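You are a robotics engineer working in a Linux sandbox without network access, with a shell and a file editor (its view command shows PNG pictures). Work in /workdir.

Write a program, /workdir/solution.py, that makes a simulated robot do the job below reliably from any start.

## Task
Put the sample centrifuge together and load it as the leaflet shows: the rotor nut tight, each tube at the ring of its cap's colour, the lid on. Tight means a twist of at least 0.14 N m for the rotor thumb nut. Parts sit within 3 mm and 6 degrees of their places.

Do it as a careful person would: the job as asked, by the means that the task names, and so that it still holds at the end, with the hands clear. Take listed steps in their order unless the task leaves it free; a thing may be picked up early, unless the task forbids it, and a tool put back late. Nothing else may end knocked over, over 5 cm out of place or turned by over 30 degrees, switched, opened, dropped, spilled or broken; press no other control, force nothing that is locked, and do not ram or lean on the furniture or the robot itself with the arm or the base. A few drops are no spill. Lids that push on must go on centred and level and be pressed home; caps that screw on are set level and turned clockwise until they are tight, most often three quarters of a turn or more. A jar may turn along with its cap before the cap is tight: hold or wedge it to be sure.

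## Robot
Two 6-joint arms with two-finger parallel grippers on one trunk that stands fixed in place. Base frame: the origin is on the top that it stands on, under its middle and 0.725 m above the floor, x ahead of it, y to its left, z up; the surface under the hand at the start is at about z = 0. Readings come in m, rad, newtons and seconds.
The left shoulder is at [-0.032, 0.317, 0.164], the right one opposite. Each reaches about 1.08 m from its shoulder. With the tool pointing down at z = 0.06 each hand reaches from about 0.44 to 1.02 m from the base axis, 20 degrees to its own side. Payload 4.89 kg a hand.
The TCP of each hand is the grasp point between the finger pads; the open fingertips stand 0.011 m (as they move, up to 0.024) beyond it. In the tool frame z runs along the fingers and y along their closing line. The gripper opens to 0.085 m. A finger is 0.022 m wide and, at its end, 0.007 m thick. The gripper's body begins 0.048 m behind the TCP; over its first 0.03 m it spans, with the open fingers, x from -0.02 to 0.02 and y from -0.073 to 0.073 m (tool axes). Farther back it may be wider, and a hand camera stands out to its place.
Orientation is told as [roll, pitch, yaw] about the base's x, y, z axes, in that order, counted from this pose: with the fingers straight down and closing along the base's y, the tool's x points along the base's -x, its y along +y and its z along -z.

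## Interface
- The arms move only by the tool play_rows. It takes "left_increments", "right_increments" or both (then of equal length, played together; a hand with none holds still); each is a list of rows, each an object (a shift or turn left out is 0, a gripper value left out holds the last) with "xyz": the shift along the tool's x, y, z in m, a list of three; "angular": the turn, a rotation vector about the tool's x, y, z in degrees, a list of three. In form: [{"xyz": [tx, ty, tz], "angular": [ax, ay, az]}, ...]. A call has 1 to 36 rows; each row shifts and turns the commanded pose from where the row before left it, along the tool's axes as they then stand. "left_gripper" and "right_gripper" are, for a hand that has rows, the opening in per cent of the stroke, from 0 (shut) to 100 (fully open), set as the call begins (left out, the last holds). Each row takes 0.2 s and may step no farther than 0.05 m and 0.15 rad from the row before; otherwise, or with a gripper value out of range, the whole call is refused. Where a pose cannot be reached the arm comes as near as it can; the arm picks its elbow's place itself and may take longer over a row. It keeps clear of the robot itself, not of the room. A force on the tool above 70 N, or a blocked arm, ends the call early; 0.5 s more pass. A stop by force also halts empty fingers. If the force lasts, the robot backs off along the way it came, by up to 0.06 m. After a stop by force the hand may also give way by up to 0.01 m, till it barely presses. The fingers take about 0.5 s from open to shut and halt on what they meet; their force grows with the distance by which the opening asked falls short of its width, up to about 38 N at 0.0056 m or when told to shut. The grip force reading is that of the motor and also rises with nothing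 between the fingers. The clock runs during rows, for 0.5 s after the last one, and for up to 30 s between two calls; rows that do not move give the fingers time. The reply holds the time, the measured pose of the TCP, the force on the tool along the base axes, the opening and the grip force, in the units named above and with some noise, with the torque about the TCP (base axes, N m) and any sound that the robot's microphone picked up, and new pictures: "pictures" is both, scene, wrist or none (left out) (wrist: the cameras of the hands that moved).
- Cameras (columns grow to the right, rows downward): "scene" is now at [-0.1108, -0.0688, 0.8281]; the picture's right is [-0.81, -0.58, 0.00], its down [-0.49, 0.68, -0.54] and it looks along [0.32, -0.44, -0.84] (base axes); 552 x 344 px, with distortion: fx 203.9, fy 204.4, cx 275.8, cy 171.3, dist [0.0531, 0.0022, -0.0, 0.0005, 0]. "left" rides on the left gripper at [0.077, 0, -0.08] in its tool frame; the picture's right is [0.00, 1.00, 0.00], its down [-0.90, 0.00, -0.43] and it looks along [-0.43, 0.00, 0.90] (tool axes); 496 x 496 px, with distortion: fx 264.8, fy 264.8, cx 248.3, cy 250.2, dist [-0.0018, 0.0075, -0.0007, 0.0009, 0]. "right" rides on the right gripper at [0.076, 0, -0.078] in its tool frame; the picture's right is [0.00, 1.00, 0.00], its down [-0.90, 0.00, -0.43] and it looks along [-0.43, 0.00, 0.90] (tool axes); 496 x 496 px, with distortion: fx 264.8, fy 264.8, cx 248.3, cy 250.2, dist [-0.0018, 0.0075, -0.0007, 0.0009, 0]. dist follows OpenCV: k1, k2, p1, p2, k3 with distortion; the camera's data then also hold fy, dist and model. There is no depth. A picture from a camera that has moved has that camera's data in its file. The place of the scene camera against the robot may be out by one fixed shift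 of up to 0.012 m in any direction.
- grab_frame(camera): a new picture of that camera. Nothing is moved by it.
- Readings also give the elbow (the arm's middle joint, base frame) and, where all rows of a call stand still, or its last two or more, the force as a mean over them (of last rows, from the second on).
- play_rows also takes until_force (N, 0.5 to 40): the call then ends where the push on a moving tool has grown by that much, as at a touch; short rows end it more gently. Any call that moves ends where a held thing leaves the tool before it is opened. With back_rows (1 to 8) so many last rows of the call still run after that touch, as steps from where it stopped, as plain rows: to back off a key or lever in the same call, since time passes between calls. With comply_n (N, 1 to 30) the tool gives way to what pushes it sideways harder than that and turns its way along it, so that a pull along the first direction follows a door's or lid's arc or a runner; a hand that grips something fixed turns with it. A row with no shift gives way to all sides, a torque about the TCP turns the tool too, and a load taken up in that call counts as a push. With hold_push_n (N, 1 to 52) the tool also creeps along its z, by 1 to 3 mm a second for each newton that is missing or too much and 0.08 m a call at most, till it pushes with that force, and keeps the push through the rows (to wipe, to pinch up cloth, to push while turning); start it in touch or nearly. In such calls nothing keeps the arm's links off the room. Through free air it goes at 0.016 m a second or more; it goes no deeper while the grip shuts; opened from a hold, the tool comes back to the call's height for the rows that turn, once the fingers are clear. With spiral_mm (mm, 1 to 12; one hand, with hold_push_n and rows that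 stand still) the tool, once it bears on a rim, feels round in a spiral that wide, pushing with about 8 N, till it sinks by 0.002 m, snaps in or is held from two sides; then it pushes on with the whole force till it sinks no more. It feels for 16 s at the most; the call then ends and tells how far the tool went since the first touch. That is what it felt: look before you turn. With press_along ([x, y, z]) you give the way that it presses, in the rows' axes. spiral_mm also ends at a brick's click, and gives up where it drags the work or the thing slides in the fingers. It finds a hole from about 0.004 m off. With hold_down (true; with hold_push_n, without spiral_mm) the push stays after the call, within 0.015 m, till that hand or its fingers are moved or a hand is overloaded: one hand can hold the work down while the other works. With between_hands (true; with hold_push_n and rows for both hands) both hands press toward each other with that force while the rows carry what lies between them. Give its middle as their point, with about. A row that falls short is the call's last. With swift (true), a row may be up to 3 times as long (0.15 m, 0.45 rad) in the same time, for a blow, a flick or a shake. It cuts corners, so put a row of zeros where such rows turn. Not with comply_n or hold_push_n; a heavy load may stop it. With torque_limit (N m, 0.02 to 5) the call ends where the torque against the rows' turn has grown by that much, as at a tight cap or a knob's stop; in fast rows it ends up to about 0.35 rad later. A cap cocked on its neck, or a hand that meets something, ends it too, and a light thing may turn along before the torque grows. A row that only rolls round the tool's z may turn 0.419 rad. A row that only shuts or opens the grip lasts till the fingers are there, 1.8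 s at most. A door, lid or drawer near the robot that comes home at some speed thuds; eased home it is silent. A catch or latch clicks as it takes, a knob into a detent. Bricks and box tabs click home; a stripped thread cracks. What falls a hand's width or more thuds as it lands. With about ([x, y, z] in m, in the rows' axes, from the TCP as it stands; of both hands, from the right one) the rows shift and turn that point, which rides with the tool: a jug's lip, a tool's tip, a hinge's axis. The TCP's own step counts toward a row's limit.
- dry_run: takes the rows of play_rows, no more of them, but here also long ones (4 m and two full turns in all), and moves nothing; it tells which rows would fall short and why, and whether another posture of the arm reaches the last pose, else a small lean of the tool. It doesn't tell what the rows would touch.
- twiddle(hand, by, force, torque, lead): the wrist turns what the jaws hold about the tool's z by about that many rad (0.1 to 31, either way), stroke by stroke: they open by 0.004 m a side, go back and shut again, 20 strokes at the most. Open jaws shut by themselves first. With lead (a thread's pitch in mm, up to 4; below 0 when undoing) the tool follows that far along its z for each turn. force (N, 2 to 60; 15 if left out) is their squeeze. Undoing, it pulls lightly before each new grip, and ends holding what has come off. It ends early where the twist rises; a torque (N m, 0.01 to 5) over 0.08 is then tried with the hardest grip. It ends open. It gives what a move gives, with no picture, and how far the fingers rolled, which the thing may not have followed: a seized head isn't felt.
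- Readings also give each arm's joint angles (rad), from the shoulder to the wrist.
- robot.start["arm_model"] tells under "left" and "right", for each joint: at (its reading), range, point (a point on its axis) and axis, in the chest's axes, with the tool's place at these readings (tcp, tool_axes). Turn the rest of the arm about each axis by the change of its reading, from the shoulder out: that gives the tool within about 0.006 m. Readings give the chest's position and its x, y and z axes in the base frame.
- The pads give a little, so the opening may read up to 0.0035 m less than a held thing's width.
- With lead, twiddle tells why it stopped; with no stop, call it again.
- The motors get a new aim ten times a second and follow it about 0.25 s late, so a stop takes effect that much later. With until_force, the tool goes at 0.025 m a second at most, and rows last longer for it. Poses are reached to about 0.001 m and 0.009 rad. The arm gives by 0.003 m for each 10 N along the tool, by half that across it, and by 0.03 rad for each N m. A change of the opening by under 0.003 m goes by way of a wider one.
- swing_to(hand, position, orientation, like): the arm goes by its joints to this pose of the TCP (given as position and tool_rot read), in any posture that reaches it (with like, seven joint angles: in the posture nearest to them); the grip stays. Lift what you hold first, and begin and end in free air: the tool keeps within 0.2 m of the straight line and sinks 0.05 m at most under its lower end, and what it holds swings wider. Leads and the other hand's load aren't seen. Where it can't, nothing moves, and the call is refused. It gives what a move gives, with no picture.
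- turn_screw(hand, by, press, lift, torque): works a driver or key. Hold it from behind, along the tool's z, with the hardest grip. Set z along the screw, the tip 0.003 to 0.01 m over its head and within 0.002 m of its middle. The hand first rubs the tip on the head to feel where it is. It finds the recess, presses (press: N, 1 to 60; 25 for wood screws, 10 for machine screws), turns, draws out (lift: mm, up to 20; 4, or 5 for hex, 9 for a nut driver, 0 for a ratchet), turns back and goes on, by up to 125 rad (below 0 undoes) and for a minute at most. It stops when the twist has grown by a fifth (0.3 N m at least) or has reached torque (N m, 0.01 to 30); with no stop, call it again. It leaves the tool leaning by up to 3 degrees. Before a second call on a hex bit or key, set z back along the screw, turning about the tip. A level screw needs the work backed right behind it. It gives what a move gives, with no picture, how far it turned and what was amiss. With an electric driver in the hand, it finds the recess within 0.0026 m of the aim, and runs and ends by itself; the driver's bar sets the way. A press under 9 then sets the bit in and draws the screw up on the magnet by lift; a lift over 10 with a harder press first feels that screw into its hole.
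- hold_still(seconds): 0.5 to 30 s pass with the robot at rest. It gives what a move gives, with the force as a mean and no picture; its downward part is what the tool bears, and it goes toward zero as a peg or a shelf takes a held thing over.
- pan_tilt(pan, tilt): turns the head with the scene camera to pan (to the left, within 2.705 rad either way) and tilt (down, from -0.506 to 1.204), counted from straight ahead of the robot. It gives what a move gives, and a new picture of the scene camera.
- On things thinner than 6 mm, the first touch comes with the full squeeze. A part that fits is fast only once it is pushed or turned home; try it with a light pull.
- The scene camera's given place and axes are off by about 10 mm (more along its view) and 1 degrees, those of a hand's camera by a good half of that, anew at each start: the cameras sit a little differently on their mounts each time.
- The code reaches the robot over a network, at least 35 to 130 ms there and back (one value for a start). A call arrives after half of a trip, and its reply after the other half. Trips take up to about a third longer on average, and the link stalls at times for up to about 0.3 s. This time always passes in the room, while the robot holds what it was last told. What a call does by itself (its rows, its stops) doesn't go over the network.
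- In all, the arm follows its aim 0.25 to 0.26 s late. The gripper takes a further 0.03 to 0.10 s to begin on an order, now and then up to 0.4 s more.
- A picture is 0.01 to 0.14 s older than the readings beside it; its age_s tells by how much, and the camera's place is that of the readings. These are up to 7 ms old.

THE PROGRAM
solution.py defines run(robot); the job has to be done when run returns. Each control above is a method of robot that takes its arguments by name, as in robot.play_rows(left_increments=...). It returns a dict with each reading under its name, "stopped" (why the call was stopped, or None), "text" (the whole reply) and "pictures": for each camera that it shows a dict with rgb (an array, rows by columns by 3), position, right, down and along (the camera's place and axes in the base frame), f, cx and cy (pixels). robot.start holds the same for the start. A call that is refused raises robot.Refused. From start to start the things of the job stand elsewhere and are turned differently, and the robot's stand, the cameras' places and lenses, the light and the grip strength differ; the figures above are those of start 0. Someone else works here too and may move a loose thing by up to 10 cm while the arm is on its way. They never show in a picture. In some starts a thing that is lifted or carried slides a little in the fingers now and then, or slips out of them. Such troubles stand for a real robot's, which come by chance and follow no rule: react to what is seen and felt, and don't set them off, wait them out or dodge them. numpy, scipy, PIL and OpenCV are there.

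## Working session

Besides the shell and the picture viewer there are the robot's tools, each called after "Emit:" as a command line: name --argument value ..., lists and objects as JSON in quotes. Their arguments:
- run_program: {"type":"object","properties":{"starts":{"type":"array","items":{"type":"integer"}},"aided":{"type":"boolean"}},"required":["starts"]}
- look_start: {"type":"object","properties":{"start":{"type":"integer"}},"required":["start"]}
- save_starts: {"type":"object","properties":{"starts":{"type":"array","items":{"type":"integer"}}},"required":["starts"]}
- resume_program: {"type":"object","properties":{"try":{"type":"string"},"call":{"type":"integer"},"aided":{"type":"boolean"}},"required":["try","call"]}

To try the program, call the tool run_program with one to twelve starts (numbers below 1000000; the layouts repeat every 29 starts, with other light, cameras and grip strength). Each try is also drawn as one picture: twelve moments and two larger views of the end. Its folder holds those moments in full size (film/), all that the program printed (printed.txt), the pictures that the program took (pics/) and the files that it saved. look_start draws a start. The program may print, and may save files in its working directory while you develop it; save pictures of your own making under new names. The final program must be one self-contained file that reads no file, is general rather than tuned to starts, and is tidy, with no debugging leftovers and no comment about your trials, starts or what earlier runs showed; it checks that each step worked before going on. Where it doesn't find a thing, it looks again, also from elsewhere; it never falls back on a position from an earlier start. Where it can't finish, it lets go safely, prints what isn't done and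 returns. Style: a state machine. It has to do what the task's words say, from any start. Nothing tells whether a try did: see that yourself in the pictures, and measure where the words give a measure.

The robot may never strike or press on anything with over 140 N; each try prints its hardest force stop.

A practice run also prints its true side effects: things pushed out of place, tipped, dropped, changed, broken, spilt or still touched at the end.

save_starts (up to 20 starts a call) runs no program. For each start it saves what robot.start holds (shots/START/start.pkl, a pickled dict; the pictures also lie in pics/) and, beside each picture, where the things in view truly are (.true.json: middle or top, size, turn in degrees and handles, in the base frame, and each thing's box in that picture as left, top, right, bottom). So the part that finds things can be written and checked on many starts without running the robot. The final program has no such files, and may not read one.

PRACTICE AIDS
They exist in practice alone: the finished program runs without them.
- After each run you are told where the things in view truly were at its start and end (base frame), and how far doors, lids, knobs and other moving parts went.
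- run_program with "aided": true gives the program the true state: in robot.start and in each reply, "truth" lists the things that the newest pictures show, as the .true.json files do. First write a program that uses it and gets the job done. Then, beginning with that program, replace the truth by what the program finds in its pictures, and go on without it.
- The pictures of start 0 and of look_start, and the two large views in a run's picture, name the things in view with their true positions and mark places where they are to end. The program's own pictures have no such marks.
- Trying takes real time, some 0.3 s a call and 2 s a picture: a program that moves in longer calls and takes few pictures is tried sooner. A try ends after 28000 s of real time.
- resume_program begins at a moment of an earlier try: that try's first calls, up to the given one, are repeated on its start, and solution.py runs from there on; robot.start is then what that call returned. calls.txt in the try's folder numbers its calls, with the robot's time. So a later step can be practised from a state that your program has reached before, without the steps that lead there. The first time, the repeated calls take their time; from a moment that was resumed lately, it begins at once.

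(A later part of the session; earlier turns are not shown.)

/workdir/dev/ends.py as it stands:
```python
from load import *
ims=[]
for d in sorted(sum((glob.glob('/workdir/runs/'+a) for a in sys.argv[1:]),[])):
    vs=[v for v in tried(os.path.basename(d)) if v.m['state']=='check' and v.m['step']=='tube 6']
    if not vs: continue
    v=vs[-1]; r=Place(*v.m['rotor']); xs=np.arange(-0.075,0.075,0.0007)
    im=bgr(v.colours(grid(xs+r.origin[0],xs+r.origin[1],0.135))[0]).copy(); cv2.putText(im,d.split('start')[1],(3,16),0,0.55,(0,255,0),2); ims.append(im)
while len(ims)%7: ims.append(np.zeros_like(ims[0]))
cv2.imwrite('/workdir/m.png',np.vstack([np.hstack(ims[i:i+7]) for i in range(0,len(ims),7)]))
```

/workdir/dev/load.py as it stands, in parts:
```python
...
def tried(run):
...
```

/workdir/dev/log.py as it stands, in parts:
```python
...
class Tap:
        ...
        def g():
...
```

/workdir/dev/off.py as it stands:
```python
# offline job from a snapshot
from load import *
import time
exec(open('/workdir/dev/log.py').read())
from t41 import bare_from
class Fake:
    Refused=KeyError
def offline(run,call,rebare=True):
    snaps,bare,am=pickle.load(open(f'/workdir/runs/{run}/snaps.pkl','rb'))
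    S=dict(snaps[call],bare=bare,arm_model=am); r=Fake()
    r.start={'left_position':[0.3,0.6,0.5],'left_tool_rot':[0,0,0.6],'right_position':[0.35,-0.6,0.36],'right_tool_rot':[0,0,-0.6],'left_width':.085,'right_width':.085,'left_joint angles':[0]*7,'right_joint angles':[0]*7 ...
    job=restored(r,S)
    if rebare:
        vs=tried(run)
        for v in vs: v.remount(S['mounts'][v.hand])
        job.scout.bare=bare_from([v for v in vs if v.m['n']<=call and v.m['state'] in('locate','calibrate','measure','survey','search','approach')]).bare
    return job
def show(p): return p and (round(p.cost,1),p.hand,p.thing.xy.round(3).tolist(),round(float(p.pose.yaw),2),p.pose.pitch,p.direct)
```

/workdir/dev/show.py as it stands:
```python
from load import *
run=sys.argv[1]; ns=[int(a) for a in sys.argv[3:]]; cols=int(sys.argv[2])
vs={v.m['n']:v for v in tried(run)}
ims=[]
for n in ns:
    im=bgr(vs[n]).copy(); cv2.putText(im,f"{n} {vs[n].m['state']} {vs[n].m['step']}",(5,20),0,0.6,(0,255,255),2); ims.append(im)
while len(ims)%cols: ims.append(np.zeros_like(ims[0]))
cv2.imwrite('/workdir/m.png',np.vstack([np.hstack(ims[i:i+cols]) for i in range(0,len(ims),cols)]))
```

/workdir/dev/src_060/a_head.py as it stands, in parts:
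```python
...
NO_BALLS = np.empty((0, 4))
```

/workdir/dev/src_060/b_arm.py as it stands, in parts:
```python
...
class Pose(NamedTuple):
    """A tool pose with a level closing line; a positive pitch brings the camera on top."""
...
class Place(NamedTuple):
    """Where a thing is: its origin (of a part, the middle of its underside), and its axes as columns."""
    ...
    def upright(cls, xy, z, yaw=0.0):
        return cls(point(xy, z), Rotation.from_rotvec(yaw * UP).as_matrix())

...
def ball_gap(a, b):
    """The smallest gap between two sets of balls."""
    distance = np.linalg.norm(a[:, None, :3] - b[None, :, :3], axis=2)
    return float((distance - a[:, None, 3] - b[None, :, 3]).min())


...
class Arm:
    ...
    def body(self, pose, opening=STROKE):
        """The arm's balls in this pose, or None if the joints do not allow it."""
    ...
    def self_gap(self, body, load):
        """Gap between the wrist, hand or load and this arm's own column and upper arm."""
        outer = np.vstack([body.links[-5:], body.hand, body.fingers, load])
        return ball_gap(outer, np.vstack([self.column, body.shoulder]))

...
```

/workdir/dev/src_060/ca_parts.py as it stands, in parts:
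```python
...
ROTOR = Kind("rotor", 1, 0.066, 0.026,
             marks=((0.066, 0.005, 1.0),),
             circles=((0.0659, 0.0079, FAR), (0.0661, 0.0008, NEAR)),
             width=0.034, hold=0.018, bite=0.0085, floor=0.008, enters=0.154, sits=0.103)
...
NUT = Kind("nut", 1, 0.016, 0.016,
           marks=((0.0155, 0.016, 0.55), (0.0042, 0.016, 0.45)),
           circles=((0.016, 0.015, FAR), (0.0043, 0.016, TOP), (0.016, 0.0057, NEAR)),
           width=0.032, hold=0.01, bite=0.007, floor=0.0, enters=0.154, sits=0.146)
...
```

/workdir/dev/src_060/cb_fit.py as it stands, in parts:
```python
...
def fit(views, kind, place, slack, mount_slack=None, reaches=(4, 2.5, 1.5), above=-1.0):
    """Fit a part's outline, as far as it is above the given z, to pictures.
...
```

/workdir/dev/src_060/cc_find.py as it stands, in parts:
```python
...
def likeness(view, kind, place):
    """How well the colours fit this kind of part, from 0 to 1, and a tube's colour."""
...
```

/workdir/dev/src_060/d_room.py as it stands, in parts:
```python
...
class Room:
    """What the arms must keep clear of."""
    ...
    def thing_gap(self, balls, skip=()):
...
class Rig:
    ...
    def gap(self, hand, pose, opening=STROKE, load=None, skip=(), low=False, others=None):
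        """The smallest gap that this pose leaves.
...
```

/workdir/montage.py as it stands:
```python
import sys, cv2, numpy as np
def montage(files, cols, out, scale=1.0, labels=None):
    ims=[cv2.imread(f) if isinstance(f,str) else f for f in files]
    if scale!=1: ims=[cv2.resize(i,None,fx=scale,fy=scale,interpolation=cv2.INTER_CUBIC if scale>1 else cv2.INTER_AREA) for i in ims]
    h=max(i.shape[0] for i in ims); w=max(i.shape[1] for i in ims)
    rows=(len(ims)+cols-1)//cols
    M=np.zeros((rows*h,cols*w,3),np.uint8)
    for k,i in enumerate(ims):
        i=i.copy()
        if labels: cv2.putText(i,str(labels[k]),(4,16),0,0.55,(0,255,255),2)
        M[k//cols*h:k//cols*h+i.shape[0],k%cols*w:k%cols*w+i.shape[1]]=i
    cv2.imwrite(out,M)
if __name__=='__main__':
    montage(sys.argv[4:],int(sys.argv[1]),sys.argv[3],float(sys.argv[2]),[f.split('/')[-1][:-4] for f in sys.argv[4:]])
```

```bash
cd /workdir/dev; cat > t91.py <<'EOF'
from off import *
job=offline('062_start264',219,False); rig,room=job.rig,job.room
for hand,pose in (('left',Pose(np.array([0.0915,-0.0044,0.0734]),2.29,-0.262)),('right',Pose(np.array([0.0927,-0.0033,0.0721]),2.548,-0.262))):
    b=rig.arms[hand].body(pose,0.048)
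    for name in ('shoulder','links','hand','fingers'):
        balls=getattr(b,name); g=[ball_gap(x[None],Room.POLE) for x in balls]; i=int(np.argmin(g)); t=[room.thing_gap(x[None],[job.plan.thing]) for x in balls]; j=int(np.argmin(t))
        print(hand,name,'pole %.4f'%g[i],balls[i].round(3),'things %.4f'%t[j],balls[j].round(3))
    print('self',rig.arms[hand].self_gap(b,NO_BALLS),'gap',rig.gap(hand,pose,0.048,NO_BALLS,[job.plan.thing],low=True))
EOF
python3 t91.py; python3 show.py 062_start264 2 219 226; sed -n '/def body/,/^def /p' ../src/b_arm.py | head -70
```

```text
left shoulder pole 0.2194 [-0.039  0.306  0.585  0.052] things 0.2484 [0.024 0.403 0.164 0.061]
left links pole 0.0306 [0.092 0.036 0.332 0.043] things 0.1095 [ 0.137 -0.06   0.305  0.043]
left hand pole 0.0116 [0.082 0.006 0.176 0.021] things 0.0135 [0.133 0.009 0.139 0.023]
left fingers pole 0.0109 [ 0.069 -0.031  0.093  0.015] things -0.0021 [0.127 0.012 0.114 0.02 ]
self 0.23861118470116444 gap 0.002873274795706933
right shoulder pole 0.2323 [-0.073 -0.335  0.164  0.061] things 0.2176 [ 0.026 -0.398  0.164  0.061]
right links pole 0.0711 [ 0.12  -0.076  0.306  0.043] things 0.1029 [ 0.15  -0.03   0.306  0.043]
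right hand pole 0.0104 [0.081 0.005 0.174 0.021] things 0.0008 [ 0.179 -0.062  0.145  0.027]
right fingers pole 0.0188 [ 0.074 -0.023  0.057  0.01 ] things 0.0011 [0.122 0.021 0.113 0.02 ]
self 0.1733138127046846 gap 0.0008428618274724069
    def body(self, pose, opening=STROKE):
        """The arm's balls in this pose, or None if the joints do not allow it."""
        axes = pose.axes
        along = axes[:, 2]
        wrist = pose.p - self.TOOL * along
        direction, radius = self.azimuth(pose)
        if radius < self.OFFSET + 0.015:
            return None
        ahead = heading(direction - self.side * math.asin(self.OFFSET / radius))
        aside = self.side * np.array([-ahead[1], ahead[0], 0.0])
        pitching = math.hypot(along @ ahead, along[2])
        if pitching < 0.35 or along[2] > 0.05:
            return None
        stub = (-along[2] * ahead + (along @ ahead) * UP) / pitching
        hub = self.foot + self.SHOULDER_Z * UP
        knuckle = wrist - self.WRIST * stub
        out, up = (knuckle - hub) @ ahead, knuckle[2] - self.SHOULDER_Z
        span = math.hypot(out, up)
        if not 0.159 < span < 0.795:
            return None
        fold = math.acos((self.UPPER ** 2 + span ** 2 - self.FORE ** 2) / (2 * self.UPPER * span))
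        lean = math.atan2(out, up) - fold
        roll = math.atan2(stub @ axes[:, 1], -stub @ axes[:, 0])
        if lean < -1.55 or abs(roll) > 2.9:
            return None
        elbow = hub + self.UPPER * (math.sin(lean) * ahead + math.cos(lean) * UP)
        shoulder = np.vstack([chain(hub + 0.04 * aside, hub + 0.158 * aside, 0.061, 4),
                              chain(hub + 0.138 * aside, elbow + 0.138 * aside, 0.052, 10)])
        links = np.vstack([chain(elbow + 0.02 * aside, elbow + 0.15 * aside, 0.07, 4),
                           chain(elbow + 0.007 * aside, knuckle - 0.127 * aside, 0.041, 10),
                           chain(knuckle - 0.147 * aside, knuckle, 0.042, 4),
                           chain(knuckle, wrist + 0.01 * stub, 0.043, 3),
                           chain(wrist, wrist - 0.025 * along, 0.043, 2)])
        half = opening / 2
        finger = np.array([[0, half + 0.003, TIP - 0.008, 0.01], [0, half + 0.005, 0, 0.012],
                           [0, half + 0.01, -0.02, 0.015], [0, half + 0.013, -0.042, 0.02]])
        fingers = np.vstack([finger, finger * [1, -1, 1, 1]])
        return Body(shoulder, links, placed(self.HAND, pose), placed(fingers, pose), roll, aside)

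    def reach(self, lean, bend):
        """How far out and up these angles of the shoulder and the elbow put a tool that points down."""
        out = self.UPPER * math.sin(lean) + self.FORE * math.sin(lean + bend) + self.WRIST
        return out, self.SHOULDER_Z + self.UPPER * math.cos(lean) + self.FORE * math.cos(lean + bend) - self.TOOL

    def tucked(self, turn, roll):
        """The tool pose and joint angles of the arm drawn in close, for these angles of its first and last joint."""
        lean, bend = -0.75, 1.9
        out, z = self.reach(lean, bend)
        ahead, aside = heading(self.side * turn), heading(self.side * (turn + math.pi / 2))
        pose = Pose(point(self.foot + out * ahead + self.OFFSET * aside, z), wrap(self.side * (turn - roll)))
        return pose, [turn, lean, 0.0, bend, lean + bend, math.pi / 2, roll]

    def self_gap(self, body, load):
        """Gap between the wrist, hand or load and this arm's own column and upper arm."""
        outer = np.vstack([body.links[-5:], body.hand, body.fingers, load])
        return ball_gap(outer, np.vstack([self.column, body.shoulder]))

    def guard_gap(self, balls):
        """Gap to the rounded disc about this arm's foot that the controller keeps the arms out of."""
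        out = np.linalg.norm(balls[:, :2] - self.foot[:2], axis=1) - 0.085
        off = np.abs(balls[:, 2] - 0.053) - 0.011
        return float((np.hypot(np.maximum(out, 0), np.maximum(off, 0)) - balls[:, 3]).min()) - 0.017

    def sweep(self, start, end, step):
        """Poses from start to end that swing round the arm's axis instead of cutting across it."""
        ends = []
        for pose in (start, end):
            direction, radius = self.azimuth(pose)
            direction = wrap(direction)
            plane = direction - self.side * math.asin(min(1.0, self.OFFSET / radius))
```

View /workdir/m.png

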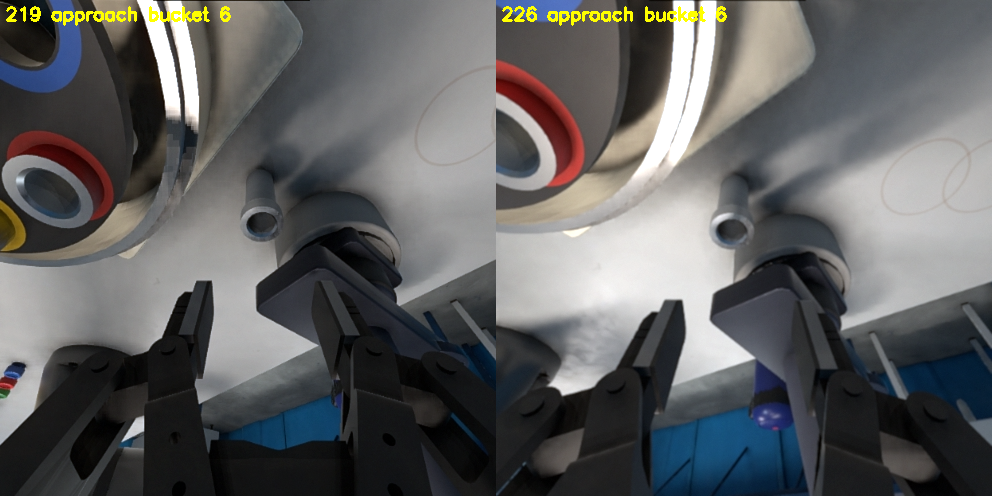

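Emit:
run_program --starts '[270,271,272,273,274,275,276]'

```text
start 270: the program ran to its end; ended at 892 s after 331 calls; force stops 0; side effects: none; picture: runs/063_start270/film.png
truly, at the start (base frame, m): rotor middle [0.188, -0.084, 0.013], turned -32.0 degrees; clamp washer middle [0.333, -0.176, 0.005], turned -122.0 degrees; steel bucket middle [0.416, -0.51, 0.032], turned 63.0 degrees; red capped tube middle [0.334, -0.604, 0.056], turned -94.0 degrees; blue capped tube middle [0.344, -0.481, 0.056], turned -94.0 degrees; yellow capped tube middle [0.341, -0.522, 0.056], turned -94.0 degrees; red capped tube middle [0.328, -0.686, 0.056], turned -94.0 degrees; steel bucket middle [0.436, -0.613, 0.032], turned -97.0 degrees; blue capped tube middle [0.338, -0.563, 0.056], turned -94.0 degrees; steel bucket middle [0.393, -0.807, 0.032], turned 6.0 degrees; yellow capped tube middle [0.331, -0.645, 0.056], turned -94.0 degrees; dome lid middle [0.495, -0.048, 0.05], turned -172.0 degrees; rotor thumb nut middle [0.23, 0.064, 0.008], turned 88.0 degrees; centrifuge leaflet middle [0.618, -0.408, 0.133], turned -88.0 degrees; centrifuge base middle [0.33, -0.34, 0.077], turned -90.0 degrees; tube holder middle [0.336, -0.583, 0.021], turned -94.0 degrees
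truly, at the end (base frame, m): rotor middle [0.33, -0.34, 0.116], turned -87.0 degrees; clamp washer middle [0.33, -0.339, 0.134], turned -85.0 degrees; steel bucket middle [0.283, -0.342, 0.09], turned -85.0 degrees; red capped tube middle [0.283, -0.342, 0.112], turned -178.0 degrees; steel bucket middle [0.308, -0.382, 0.09], turned -18.0 degrees; blue capped tube middle [0.352, -0.297, 0.112], turned 11.0 degrees; steel bucket middle [0.305, -0.3, 0.09], turned 176.0 degrees; yellow capped tube middle [0.305, -0.3, 0.112], turned 123.0 degrees; steel bucket middle [0.352, -0.297, 0.09], turned 78.0 degrees; red capped tube middle [0.376, -0.337, 0.112], turned -2.0 degrees; steel bucket middle [0.377, -0.337, 0.09], turned -57.0 degrees; blue capped tube middle [0.308, -0.381, 0.112], turned -154.0 degrees; steel bucket middle [0.355, -0.379, 0.09], turned -1.0 degrees; yellow capped tube middle [0.354, -0.378, 0.112], turned -97.0 degrees; dome lid middle [0.331, -0.34, 0.145], turned 148.0 degrees; rotor thumb nut middle [0.33, -0.34, 0.146], turned 51.0 degrees
Done: the centrifuge is loaded and shut.
calls 331 time 891.9 pics 70 cpu 64 MB 539

start 271: the program ran to its end; ended at 946 s after 357 calls; force stops 0; side effects: none; picture: runs/063_start271/film.png
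truly, at the start (base frame, m): rotor middle [0.223, 0.162, 0.013], turned -108.0 degrees; clamp washer middle [0.191, 0.309, 0.005], turned 57.0 degrees; steel bucket middle [0.127, -0.167, 0.032], turned -152.0 degrees; red capped tube middle [0.352, -0.359, 0.056], turned -80.0 degrees; steel bucket middle [0.473, -0.293, 0.032], turned -134.0 degrees; blue capped tube middle [0.33, -0.238, 0.056], turned -80.0 degrees; steel bucket middle [0.459, -0.203, 0.032], turned -119.0 degrees; yellow capped tube middle [0.337, -0.278, 0.056], turned -80.0 degrees; steel bucket middle [0.472, -0.143, 0.032], turned -121.0 degrees; red capped tube middle [0.367, -0.439, 0.056], turned -80.0 degrees; steel bucket middle [0.445, -0.354, 0.032], turned -33.0 degrees; blue capped tube middle [0.345, -0.318, 0.056], turned -80.0 degrees; steel bucket middle [0.141, -0.303, 0.032], turned 159.0 degrees; yellow capped tube middle [0.359, -0.399, 0.056], turned -80.0 degrees; dome lid middle [0.514, 0.258, 0.05], turned -77.0 degrees; rotor thumb nut middle [0.343, 0.226, 0.008], turned 54.0 degrees
truly, at the end (base frame, m): rotor middle [0.33, -0.04, 0.116], turned -92.0 degrees; clamp washer middle [0.33, -0.04, 0.134], turned 32.0 degrees; steel bucket middle [0.283, -0.039, 0.09], turned 106.0 degrees; red capped tube middle [0.375, -0.042, 0.112], turned -3.0 degrees; steel bucket middle [0.376, -0.042, 0.09], turned -149.0 degrees; blue capped tube middle [0.354, -0.001, 0.112], turned -26.0 degrees; steel bucket middle [0.352, -0.081, 0.09], turned 136.0 degrees; yellow capped tube middle [0.352, -0.081, 0.112], turned -64.0 degrees; steel bucket middle [0.305, -0.08, 0.09], turned 97.0 degrees; red capped tube middle [0.284, -0.039, 0.112], turned 177.0 degrees; steel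 bucket middle [0.308, 0.002, 0.09], turned 85.0 degrees; blue capped tube middle [0.305, -0.08, 0.112], turned 169.0 degrees; steel bucket middle [0.355, 0.0, 0.09], turned -63.0 degrees; yellow capped tube middle [0.308, 0.002, 0.112], turned 64.0 degrees; dome lid middle [0.329, -0.04, 0.145], turned -118.0 degrees; rotor thumb nut middle [0.33, -0.04, 0.146], turned 16.0 degrees
grip: the washer was not between the fingers
Done: the centrifuge is loaded and shut.
calls 357 time 945.6 pics 73 cpu 73 MB 536

start 272: the program ran to its end; ended at 907 s after 329 calls; force stops 0; side effects: none; picture: runs/063_start272/film.png
truly, at the start (base frame, m): rotor middle [0.304, -0.129, 0.013], turned 178.0 degrees; clamp washer middle [0.147, -0.059, 0.005], turned -64.0 degrees; steel bucket middle [0.472, -0.403, 0.032], turned 140.0 degrees; red capped tube middle [0.334, -0.597, 0.056], turned -91.0 degrees; steel bucket middle [0.158, -0.661, 0.032], turned -100.0 degrees; blue capped tube middle [0.336, -0.474, 0.056], turned -91.0 degrees; yellow capped tube middle [0.335, -0.515, 0.056], turned -91.0 degrees; red capped tube middle [0.332, -0.679, 0.056], turned -91.0 degrees; steel bucket middle [0.181, -0.54, 0.032], turned -105.0 degrees; blue capped tube middle [0.335, -0.556, 0.056], turned -91.0 degrees; steel bucket middle [0.091, -0.653, 0.032], turned -170.0 degrees; yellow capped tube middle [0.333, -0.638, 0.056], turned -91.0 degrees; dome lid middle [0.513, -0.113, 0.05], turned -163.0 degrees; rotor thumb nut middle [0.224, 0.021, 0.008], turned 4.0 degrees; centrifuge leaflet middle [0.611, -0.464, 0.133], turned -91.0 degrees; tube holder middle [0.334, -0.576, 0.021], turned -91.0 degrees
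truly, at the end (base frame, m): rotor middle [0.33, -0.34, 0.116], turned 90.0 degrees; clamp washer middle [0.33, -0.34, 0.134], turned -109.0 degrees; steel bucket middle [0.353, -0.38, 0.09], turned -117.0 degrees; red capped tube middle [0.376, -0.34, 0.112], turned 2.0 degrees; steel bucket middle [0.306, -0.3, 0.09], turned 118.0 degrees; blue capped tube middle [0.353, -0.3, 0.112], turned -95.0 degrees; steel bucket middle [0.306, -0.381, 0.09], turned -11.0 degrees; yellow capped tube middle [0.352, -0.379, 0.112], turned -71.0 degrees; steel bucket middle [0.283, -0.341, 0.09], turned 58.0 degrees; red capped tube middle [0.284, -0.341, 0.112], turned 177.0 degrees; steel bucket middle [0.353, -0.3, 0.09], turned -30.0 degrees; blue capped tube middle [0.306, -0.381, 0.112], turned -155.0 degrees; steel bucket middle [0.376, -0.339, 0.09], turned -13.0 degrees; yellow capped tube middle [0.306, -0.3, 0.112], turned 97.0 degrees; dome lid middle [0.33, -0.34, 0.145], turned 163.0 degrees; rotor thumb nut middle [0.33, -0.34, 0.146], turned -78.0 degrees
approach: the right arm would fall short
Done: the centrifuge is loaded and shut.
calls 329 time 907.3 pics 69 cpu 67 MB 542

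start 273: the program ran to its end; ended at 890 s after 331 calls; force stops 0; side effects: none; picture: runs/063_start273/film.png
truly, at the start (base frame, m): rotor middle [0.288, 0.159, 0.013], turned -69.0 degrees; clamp washer middle [0.244, 0.354, 0.005], turned -50.0 degrees; steel bucket middle [0.484, 0.077, 0.032], turned -130.0 degrees; red capped tube middle [0.368, -0.329, 0.056], turned -89.0 degrees; steel bucket middle [0.457, -0.262, 0.032], turned 63.0 degrees; blue capped tube middle [0.365, -0.206, 0.056], turned -89.0 degrees; steel bucket middle [0.463, -0.095, 0.032], turned -167.0 degrees; yellow capped tube middle [0.366, -0.247, 0.056], turned -89.0 degrees; steel bucket middle [0.333, -0.493, 0.032], turned 57.0 degrees; red capped tube middle [0.37, -0.411, 0.056], turned -89.0 degrees; steel bucket middle [0.487, -0.189, 0.032], turned 57.0 degrees; blue capped tube middle [0.367, -0.288, 0.056], turned -89.0 degrees; steel bucket middle [0.502, -0.414, 0.032], turned 159.0 degrees; yellow capped tube middle [0.369, -0.37, 0.056], turned -89.0 degrees; dome lid middle [0.508, 0.215, 0.05], turned -89.0 degrees; rotor thumb nut middle [0.068, 0.258, 0.008], turned 139.0 degrees
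truly, at the end (base frame, m): rotor middle [0.33, -0.04, 0.116], turned -89.0 degrees; clamp washer middle [0.33, -0.04, 0.134], turned -90.0 degrees; steel bucket middle [0.353, -0.08, 0.09], turned -62.0 degrees; red capped tube middle [0.283, -0.041, 0.112], turned -171.0 degrees; steel bucket middle [0.283, -0.041, 0.09], turned -121.0 degrees; blue capped tube middle [0.352, 0.0, 0.112], turned -48.0 degrees; steel bucket middle [0.352, 0.001, 0.09], turned 60.0 degrees; yellow capped tube middle [0.306, 0.0, 0.112], turned -56.0 degrees; steel bucket middle [0.307, -0.081, 0.09], turned -12.0 degrees; red capped tube middle [0.376, -0.039, 0.112], turned 1.0 degrees; steel bucket middle [0.377, -0.039, 0.09], turned 41.0 degrees; blue capped tube middle [0.307, -0.081, 0.112], turned 160.0 degrees; steel bucket middle [0.306, 0.0, 0.09], turned -59.0 degrees; yellow capped tube middle [0.353, -0.079, 0.112], turned -126.0 degrees; dome lid middle [0.33, -0.041, 0.145], turned -124.0 degrees; rotor thumb nut middle [0.33, -0.04, 0.146], turned 123.0 degrees
Done: the centrifuge is loaded and shut.
calls 331 time 890.3 pics 69 cpu 68 MB 537

start 274: the program ran to its end; ended at 952 s after 346 calls; force stops 0; side effects: none; picture: runs/063_start274/film.png
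truly, at the start (base frame, m): rotor middle [0.191, 0.231, 0.013], turned 112.0 degrees; clamp washer middle [0.205, 0.36, 0.005], turned 168.0 degrees; steel bucket middle [0.153, -0.288, 0.032], turned 62.0 degrees; red capped tube middle [0.336, -0.278, 0.056], turned -90.0 degrees; steel bucket middle [0.145, -0.072, 0.032], turned 73.0 degrees; blue capped tube middle [0.336, -0.155, 0.056], turned -90.0 degrees; steel bucket middle [0.181, 0.1, 0.032], turned -180.0 degrees; yellow capped tube middle [0.336, -0.196, 0.056], turned -90.0 degrees; steel bucket middle [0.464, -0.117, 0.032], turned 25.0 degrees; red capped tube middle [0.336, -0.36, 0.056], turned -90.0 degrees; steel bucket middle [0.415, -0.335, 0.032], turned 21.0 degrees; blue capped tube middle [0.336, -0.237, 0.056], turned -90.0 degrees; steel bucket middle [0.45, -0.221, 0.032], turned 147.0 degrees; yellow capped tube middle [0.336, -0.319, 0.056], turned -90.0 degrees; dome lid middle [0.446, 0.33, 0.05], turned -95.0 degrees; rotor thumb nut middle [0.273, 0.358, 0.008], turned -63.0 degrees
truly, at the end (base frame, m): rotor middle [0.33, 0.01, 0.116], turned 92.0 degrees; clamp washer middle [0.33, 0.01, 0.134], turned -31.0 degrees; steel bucket middle [0.351, 0.051, 0.09], turned -169.0 degrees; red capped tube middle [0.283, 0.008, 0.112], turned 11.0 degrees; steel bucket middle [0.308, -0.031, 0.09], turned 27.0 degrees; blue capped tube middle [0.308, -0.031, 0.112], turned -162.0 degrees; steel bucket middle [0.355, -0.029, 0.09], turned 162.0 degrees; yellow capped tube middle [0.355, -0.029, 0.112], turned -67.0 degrees; steel bucket middle [0.283, 0.009, 0.09], turned -179.0 degrees; red capped tube middle [0.377, 0.012, 0.112], turned -10.0 degrees; steel bucket middle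 [0.305, 0.049, 0.09], turned 144.0 degrees; blue capped tube middle [0.351, 0.05, 0.112], turned -32.0 degrees; steel bucket middle [0.377, 0.012, 0.09], turned 140.0 degrees; yellow capped tube middle [0.305, 0.049, 0.112], turned 41.0 degrees; dome lid middle [0.331, 0.009, 0.145], turned -142.0 degrees; rotor thumb nut middle [0.33, 0.01, 0.146], turned -77.0 degrees
check: the nut does not show in its place
Done: the centrifuge is loaded and shut.
calls 346 time 951.7 pics 74 cpu 73 MB 552

start 275: the program ran to its end; ended at 969 s after 360 calls; force stops 0; side effects: none; picture: runs/063_start275/film.png
truly, at the start (base frame, m): rotor middle [0.213, 0.161, 0.013], turned -158.0 degrees; clamp washer middle [0.087, 0.297, 0.005], turned 179.0 degrees; steel bucket middle [0.149, 0.044, 0.032], turned -178.0 degrees; red capped tube middle [0.288, -0.344, 0.056], turned -89.0 degrees; steel bucket middle [0.349, -0.297, 0.032], turned -74.0 degrees; blue capped tube middle [0.285, -0.221, 0.056], turned -89.0 degrees; steel bucket middle [0.421, -0.233, 0.032], turned 69.0 degrees; yellow capped tube middle [0.286, -0.262, 0.056], turned -89.0 degrees; red capped tube middle [0.29, -0.426, 0.056], turned -89.0 degrees; steel bucket middle [0.294, -0.512, 0.032], turned 59.0 degrees; blue capped tube middle [0.287, -0.303, 0.056], turned -89.0 degrees; steel bucket middle [0.471, -0.397, 0.032], turned 80.0 degrees; yellow capped tube middle [0.289, -0.385, 0.056], turned -89.0 degrees; dome lid middle [0.43, 0.204, 0.05], turned -98.0 degrees; rotor thumb nut middle [0.198, 0.375, 0.008], turned -35.0 degrees; centrifuge leaflet middle [0.572, -0.125, 0.133], turned -89.0 degrees
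truly, at the end (base frame, m): rotor middle [0.28, -0.04, 0.116], turned -90.0 degrees; clamp washer middle [0.28, -0.04, 0.134], turned 116.0 degrees; steel bucket middle [0.257, 0.0, 0.09], turned -22.0 degrees; red capped tube middle [0.326, -0.041, 0.112], turned -3.0 degrees; steel bucket middle [0.304, -0.082, 0.09], turned -127.0 degrees; blue capped tube middle [0.257, -0.082, 0.112], turned -145.0 degrees; steel bucket middle [0.234, -0.041, 0.09], turned -121.0 degrees; yellow capped tube middle [0.257, -0.001, 0.112], turned -49.0 degrees; steel bucket middle [0.257, -0.082, 0.09], turned 168.0 degrees; red capped tube middle [0.235, -0.04, 0.112], turned 171.0 degrees; steel bucket middle [0.304, 0.0, 0.09], turned 165.0 degrees; blue capped tube middle [0.305, 0.0, 0.112], turned -26.0 degrees; steel bucket middle [0.327, -0.04, 0.09], turned 94.0 degrees; yellow capped tube middle [0.304, -0.082, 0.112], turned -158.0 degrees; dome lid middle [0.28, -0.041, 0.145], turned -127.0 degrees; rotor thumb nut middle [0.28, -0.04, 0.146], turned 39.0 degrees
grip: the rotor was not between the fingers
#62 moved rotor [56. -4.  0.]
Done: the centrifuge is loaded and shut.
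calls 360 time 968.5 pics 73 cpu 78 MB 543

start 276: the program ran to its end; ended at 904 s after 342 calls; force stops 0; side effects: none; picture: runs/063_start276/film.png
truly, at the start (base frame, m): rotor middle [0.201, 0.172, 0.013], turned -67.0 degrees; clamp washer middle [0.242, 0.386, 0.005], turned 126.0 degrees; steel bucket middle [0.441, -0.261, 0.032], turned -9.0 degrees; red capped tube middle [0.368, -0.299, 0.056], turned -95.0 degrees; steel bucket middle [0.452, -0.197, 0.032], turned 14.0 degrees; blue capped tube middle [0.379, -0.176, 0.056], turned -95.0 degrees; steel bucket middle [0.213, -0.448, 0.032], turned 150.0 degrees; yellow capped tube middle [0.375, -0.217, 0.056], turned -95.0 degrees; steel bucket middle [0.443, -0.418, 0.032], turned -150.0 degrees; red capped tube middle [0.361, -0.381, 0.056], turned -95.0 degrees; steel bucket middle [0.17, -0.367, 0.032], turned 19.0 degrees; blue capped tube middle [0.372, -0.258, 0.056], turned -95.0 degrees; steel bucket middle [0.148, -0.086, 0.032], turned -167.0 degrees; yellow capped tube middle [0.365, -0.34, 0.056], turned -95.0 degrees; dome lid middle [0.484, 0.19, 0.05], turned -93.0 degrees; rotor thumb nut middle [0.325, 0.316, 0.008], turned -29.0 degrees
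truly, at the end (base frame, m): rotor middle [0.33, -0.04, 0.116], turned -88.0 degrees; clamp washer middle [0.33, -0.039, 0.134], turned 108.0 degrees; steel bucket middle [0.377, -0.038, 0.09], turned -15.0 degrees; red capped tube middle [0.377, -0.038, 0.112], turned -174.0 degrees; steel bucket middle [0.283, -0.042, 0.09], turned 167.0 degrees; blue capped tube middle [0.308, -0.08, 0.112], turned 170.0 degrees; steel bucket middle [0.308, -0.08, 0.09], turned -10.0 degrees; yellow capped tube middle [0.354, -0.079, 0.112], turned 129.0 degrees; steel bucket middle [0.306, 0.0, 0.09], turned -14.0 degrees; red capped tube middle [0.284, -0.042, 0.112], turned 170.0 degrees; steel bucket middle [0.352, 0.001, 0.09], turned 57.0 degrees; blue capped tube middle [0.352, 0.001, 0.112], turned -46.0 degrees; steel bucket middle [0.354, -0.08, 0.09], turned -151.0 degrees; yellow capped tube middle [0.306, 0.0, 0.112], turned 42.0 degrees; dome lid middle [0.331, -0.04, 0.145], turned -124.0 degrees; rotor thumb nut middle [0.33, -0.04, 0.146], turned -143.0 degrees
Done: the centrifuge is loaded and shut.
calls 342 time 904.0 pics 72 cpu 73 MB 543
```

```bash
cd /workdir; grep -B14 -A22 'TROUBLE the nut' runs/063_start274/log.txt | cut -c1-240; cd dev; python3 ends.py '06[23]_*'
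```

```text
    #103 r 8 {'until_force': 6} p[0.329  0.0093 0.2051] r[0.002 0.002 0.782] w0.0522 F[-0.4, -0.1, -0.6] e[-0.6 -0.5 -0.9] 
    #104 r 2 {'until_force': 6} p[0.3288 0.0094 0.2011] r[0.002 0.002 0.782] w0.0522 F[0.3, 0.6, 0.2] e[-1.2 -0.9 -0.9] 
    #105 r 2 {'until_force': 6} p[0.3288 0.0102 0.198 ] r[0.002 0.002 0.782] w0.0522 F[-0.3, -0.4, -0.7] e[-1.8 -0.4  0. ] 
    #106 r 2 {'until_force': 6} p[0.3294 0.0103 0.1936] r[0.002 0.002 0.782] w0.0522 F[0.1, 1.2, 0.0] e[-1.8 -0.  -0.4] 
    #107 r 6 {'until_force': 6} p[0.3305 0.0094 0.1677] r[0.002 0.002 0.782] w0.0522 F[0.6, -1.1, -0.9] e[-0.8 -0.6 -1.3] 
    #108 r 0 {'hand': 'right', 'by': 25, 'force': 15, 'torque': 0.3, 'lead': 1.25} p[0.3299 0.0101 0.1651] r[ 0.007 -0.012 -1.841] w0.047 F[-0.1, 0.5, -0.8] e[-1.4  0.1 -3.9] fingers rolled: 18.326 | strokes: 7
    #109 r 1 {'until_force': 6} p[0.3299 0.0106 0.1687] r[ 0.     0.002 -1.841] w0.047 F[1.0, -0.6, -1.0] e[ 0.   0.5 -0.3] 
    #110 r 0 {'hand': 'right', 'by': 25, 'force': 15, 'torque': 0.3, 'lead': 1.25} p[0.3296 0.0101 0.1661] r[ 0.017 -0.007 -1.836] w0.0478 F[-0.5, -0.5, 0.3] e[-0.3  0.  -2.9] fingers rolled: 15.708 | strokes: 6
    #111 r 1 {'until_force': 6} p[0.3287 0.0098 0.1691] r[ 0.002  0.005 -1.836] w0.0478 F[-0.5, 0.1, -0.2] e[-0.9 -0.3  0.1] 
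    #112 r 0 {'hand': 'right', 'by': 25, 'force': 15, 'torque': 0.3, 'lead': 1.25} p[0.33   0.0108 0.1688] r[ 0.009 -0.004  1.566] w0.0478 F[0.2, -1.0, 0.6] e[ 0.4  0.7 -0.2] fingers rolled: 3.63 | strokes: 4 | stopped: the twist at the wri
    #113 r 5  p[0.3296 0.0112 0.2384] r[-0.002 -0.005  1.566] w0.0478 F[-0.8, -0.8, -0.4] e[-0.4  0.4 -0.4] 
CHECK [nut] #113 t=428 cpu=40
    #114 r 2 {'right_gripper': 99.99999999999999} p[0.3296 0.0112 0.2382] r[ 0.    -0.005  1.566] w0.0852 F[0.4, -0.2, 0.2] e[-0.4  0.4 -0.6] 
  home False nut d [0.3 0.2 0. ] z 0.138 match 0.44 shown 1.00
  TROUBLE the nut does not show in its place
RECOVER [nut] #114 t=429 cpu=40
CHECK [nut] #114 t=429 cpu=40
    #116 r 16 {'right_gripper': 99.99999999999999} p[0.3047 0.0098 0.2308] r[ 0.005  0.299 -3.135] w0.0852 F[-0.3, -0.3, 0.6] e[ 0.5 -0.2 -0.2] 
    #118 r 28 {'right_gripper': 99.99999999999999} p[0.3332 0.0101 0.2354] r[-0.005 -0.002  0.002] w0.0852 F[0.6, 0.8, 0.8] e[-0.4  0.1 -0.1] 
  home False nut d [-0.5  0.4  0. ] z 0.146 match 0.24 shown 1.00
  home False nut d [-0.4  0.3  0. ] z 0.142 match 0.42 shown 1.00
  home True nut d [0.6 0.8 0. ] z 0.138 match 0.56 shown 1.00
TIGHTEN [nut] #118 t=440 cpu=40
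    #120 r 10 {'right_gripper': 61.17647058823529} p[0.3299 0.0103 0.2383] r[-0.003 -0.002  0.785] w0.0524 F[-1.4, 0.7, 0.5] e[ 0.4  0.7 -0.7] 
    #121 r 8 {'until_force': 6} p[0.3301 0.0099 0.2054] r[-0.003 -0.002  0.785] w0.0524 F[-0.3, -1.5, 0.7] e[ 0.3  0.  -0.6] 
    #122 r 8 {'until_force': 6} p[0.3301 0.0095 0.1691] r[-0.003 -0.002  0.785] w0.0524 F[0.0, 0.6, 0.1] e[ 0.3 -0.4  0.1] 
    #123 r 0 {'hand': 'right', 'by': 25, 'force': 15, 'torque': 0.3, 'lead': 1.25} p[0.3298 0.01   0.1698] r[-0.004 -0.002  0.541] w0.0478 F[-0.5, 0.4, 0.4] e[0.  0.1 0.8] fingers rolled: 0.14 | strokes: 2 | stopped: the twist at the wrist 
    #124 r 5  p[0.3284 0.0107 0.2395] r[-0.004 -0.002  0.541] w0.0478 F[0.1, -0.1, -1.0] e[-1.4  0.7 -0.3] 
CHECK [nut] #124 t=462 cpu=40
    #125 r 2 {'right_gripper': 99.99999999999999} p[0.3285 0.0107 0.2394] r[-0.004 -0.002  0.541] w0.0852 F[0.0, -0.1, 0.1] e[-1.3  0.7 -0.4] 
  home True nut d [0.3 0.5 0. ] z 0.138 match 0.60 shown 1.00
CHOOSE [bucket 1] #125 t=463 cpu=40
  plan 1.43 right [ 0.4639 -0.1163]  0.38 0.0 True 
APPROACH [bucket 1] #125 t=463 cpu=43
    #127 r 11 {'right_gripper': 56.47058823529411} p[ 0.4647 -0.1171  0.1431] r[ 0.    -0.002  0.389] w0.0486 F[-0.6, 0.6, -0.3] e[ 0.8 -0.8  0.6] 
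  spot ([0.4644, -0.1169, 0.0], [0.5, -0.7, 0.0], np.float64(0.82))
GRIP [bucket 1] #127 t=468 cpu=43
```

View /workdir/m.png

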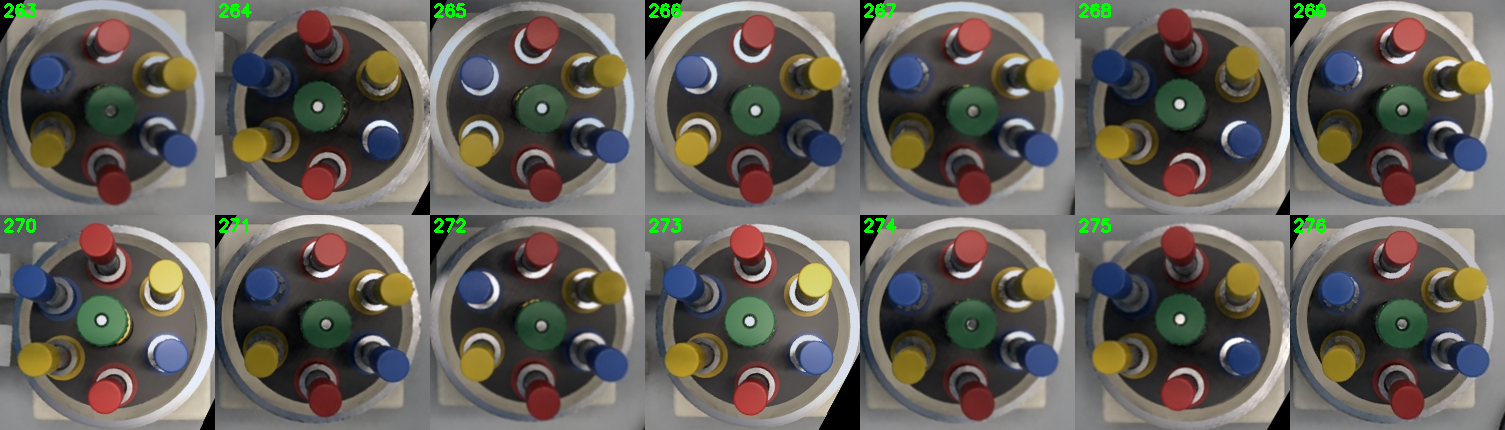

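```bash
cd /workdir/dev; cat > t92.py <<'EOF'
import glob,re,numpy as np,collections
H=collections.defaultdict(list)
for f in sorted(glob.glob('/workdir/runs/0[456]*/log.txt')):
    run=f.split('/')[-2]
    if int(run[:3])<45 or 55<int(run[:3])<60: continue
    step=''
    for l in open(f):
        m=re.match(r'[A-Z_]+ \[(\w+)',l)
        if m: step=m[1]
        m=re.match(r'  home (\w+) (\w+) .* z ([\d.]+) match ([\d.]+)',l)
        if m: H['home',m[2],m[3],m[1]].append((float(m[4]),run[9:]))
        m=re.match(r'  in_hand (\w+) .* match ([\d.]+)',l)
        if m: H['hand',m[1]].append((float(m[2]),run[9:]))
        m=re.match(r'  spot .*\(([\d.]+)\)\)',l)
        if m: H['spot',step].append((float(m[1]),run[9:]))
for k,v in sorted(H.items()): print(k,len(v),sorted(v)[:5],np.median([x for x,_ in v]))
EOF
python3 t92.py
```

```text
('hand', 'bucket') 495 [(0.49, '258'), (0.51, '207'), (0.54, '206'), (0.55, '246'), (0.56, '260')] 0.86
('hand', 'lid') 76 [(0.7, '213'), (0.73, '206'), (0.74, '214'), (0.74, '216'), (0.74, '224')] 0.79
('hand', 'nut') 91 [(0.67, '210'), (0.68, '235'), (0.68, '246'), (0.71, '275'), (0.73, '264')] 0.89
('hand', 'rotor') 82 [(0.9, '209'), (0.9, '228'), (0.91, '205'), (0.91, '209'), (0.91, '213')] 0.94
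('hand', 'tube') 467 [(0.42, '273'), (0.54, '257'), (0.56, '237'), (0.56, '245'), (0.56, '253')] 0.76
('hand', 'washer') 102 [(0.69, '206'), (0.71, '200'), (0.71, '206'), (0.73, '214'), (0.74, '203')] 0.88
('home', 'bucket', '0.058', 'True') 483 [(0.57, '206'), (0.57, '262'), (0.57, '267'), (0.59, '216'), (0.59, '247')] 0.86
('home', 'lid', '0.095', 'True') 76 [(0.52, '203'), (0.53, '260'), (0.56, '263'), (0.57, '200'), (0.57, '210')] 0.61
('home', 'nut', '0.138', 'False') 1 [(0.44, '274')] 0.44
('home', 'nut', '0.138', 'True') 82 [(0.46, '267'), (0.46, '275'), (0.5, '209'), (0.5, '260'), (0.52, '213')] 0.67
('home', 'nut', '0.142', 'False') 1 [(0.42, '274')] 0.42
('home', 'nut', '0.146', 'False') 1 [(0.24, '274')] 0.24
('home', 'nut', '0.146', 'True') 81 [(0.78, '257'), (0.79, '228'), (0.81, '206'), (0.81, '260'), (0.82, '208')] 0.93
('home', 'tube', '0.062', 'True') 467 [(0.57, '206'), (0.64, '247'), (0.65, '258'), (0.68, '247'), (0.7, '206')] 0.83
('home', 'washer', '0.129', 'True') 81 [(0.6, '223'), (0.63, '238'), (0.64, '248'), (0.64, '258'), (0.65, '213')] 0.76
('spot', 'bucket') 539 [(0.49, '207'), (0.53, '244'), (0.54, '244'), (0.55, '269'), (0.58, '240')] 0.85
('spot', 'lid') 86 [(0.65, '213'), (0.65, '260'), (0.67, '211'), (0.67, '258'), (0.68, '224')] 0.77
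('spot', 'nut') 97 [(0.66, '210'), (0.71, '275'), (0.72, '252'), (0.77, '228'), (0.78, '239')] 0.95
('spot', 'rotor') 96 [(0.93, '275'), (0.94, '203'), (0.94, '218'), (0.95, '205'), (0.95, '207')] 0.97
('spot', 'tube') 477 [(0.48, '237'), (0.49, '205'), (0.5, '223'), (0.52, '254'), (0.53, '200')] 0.67
('spot', 'washer') 107 [(0.37, '202'), (0.76, '216'), (0.8, '213'), (0.82, '245'), (0.84, '248')] 0.98
```

```bash
cd /workdir/dev; grep -B3 -A1 'in_hand tube.*match 0.42' ../runs/063_start273/log.txt | cut -c1-160; grep 'in_hand tube' ../runs/063_start273/log.txt; cat > t93.py <<'EOF'
from load import *
import glob
for run in ('063_start274','062_start267','063_start275','061_start260','062_start263','060_start249','063_start270'):
    for v in tried(run):
        if v.m['state']=='check' and v.m['step']=='nut':
            r=fit([v],ROTOR,Place(*v.m['rotor']),(0.002,0.002,0,0,0,0.03)).place
            f=fit([v],NUT,Place.upright(r.origin,0.14),(0.0015,0.0015,0.004,0,0,0))
            print(run[9:],v.m['n'],[round(float(fit([v],NUT,Place.upright(r.origin,z),(0.0015,0.0015,0,0,0,0)).match),2) for z in (0.134,0.136,0.137,0.138,0.139,0.142,0.146)],round(f.place.origin[2],4),round(f.match,2),round(likeness(v,NUT,f.place)[0],2))
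EOF
python3 t93.py; python3 show.py 063_start274 3 114 116 125
```

```text
    #286 r 9  p[ 0.364  -0.2065  0.2233] r[0.002 0.002 0.355] w0.0205 F[-0.3, 0.7, -0.4] e[-0.6 -0.2 -1.2] 
CARRY [tube 5] #286 t=798 cpu=64
    #288 r 14  p[0.352  0.0005 0.2947] r[ 0.004 -0.003  1.059] w0.0205 F[0.3, 0.3, 0.8] e[-0.3 -0.   0.6] 
  in_hand tube d [-0.2 -0.1 -0.3] turn [ 0.002 -0.002 -0.   ] match 0.42
FIT [tube 5] #288 t=801 cpu=64
  in_hand tube d [ 0.3 -0.  -0.3] turn [ 0.006 -0.009 -0.   ] match 0.77
  in_hand tube d [-0.3 -0.2 -0.7] turn [ 0.003 -0.001  0.   ] match 0.65
  in_hand tube d [ 0.8 -0.  -0.4] turn [-0.005 -0.011 -0.   ] match 0.81
  in_hand tube d [ 0.3  0.2 -0.2] turn [-0.005 -0.008  0.   ] match 0.78
  in_hand tube d [-0.2 -0.1 -0.3] turn [ 0.002 -0.002 -0.   ] match 0.42
  in_hand tube d [ 0.4  0.  -0.5] turn [ 0.002 -0.004  0.   ] match 0.81
274 98 [0.34, 0.32, 0.29, 0.54, 0.56, 0.83, 0.9] 0.1454 0.9 1.0
274 114 [0.61, 0.41, 0.59, 0.44, 0.41, 0.51, 0.24] 0.1376 0.39 1.0
274 116 [0.51, 0.65, 0.68, 0.68, 0.7, 0.57, 0.27] 0.129 0.78 1.0
274 118 [0.39, 0.51, 0.49, 0.59, 0.56, 0.56, 0.41] 0.1372 0.63 1.0
274 125 [0.4, 0.57, 0.67, 0.6, 0.63, 0.51, 0.44] 0.1385 0.62 1.0
267 94 [0.31, 0.31, 0.33, 0.36, 0.33, 0.79, 0.95] 0.1456 0.95 1.0
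267 110 [0.46, 0.49, 0.46, 0.46, 0.41, 0.46, 0.36] 0.1372 0.59 1.0
275 128 [0.3, 0.28, 0.29, 0.29, 0.73, 0.93, 0.9] 0.1442 0.88 1.0
275 141 [0.44, 0.46, 0.44, 0.46, 0.49, 0.51, 0.33] 0.1371 0.56 1.0
260 102 [0.26, 0.33, 0.33, 0.36, 0.67, 0.76, 0.81] 0.1438 0.81 1.0
260 116 [0.36, 0.48, 0.57, 0.5, 0.55, 0.46, 0.27] 0.1393 0.55 1.0
263 106 [0.29, 0.31, 0.31, 0.19, 0.1, 0.74, 0.83] 0.1446 0.71 1.0
263 117 [0.57, 0.52, 0.6, 0.64, 0.64, 0.6, 0.43] 0.139 0.62 1.0
249 101 [0.27, 0.34, 0.5, 0.55, 0.6, 0.81, 0.98] 0.1455 0.98 1.0
249 115 [0.6, 0.57, 0.64, 0.67, 0.67, 0.55, 0.45] 0.1381 0.64 1.0
270 107 [0.38, 0.38, 0.38, 0.43, 0.4, 0.9, 0.95] 0.145 0.95 1.0
270 120 [0.55, 0.55, 0.64, 0.67, 0.71, 0.6, 0.4] 0.1393 0.69 1.0
```

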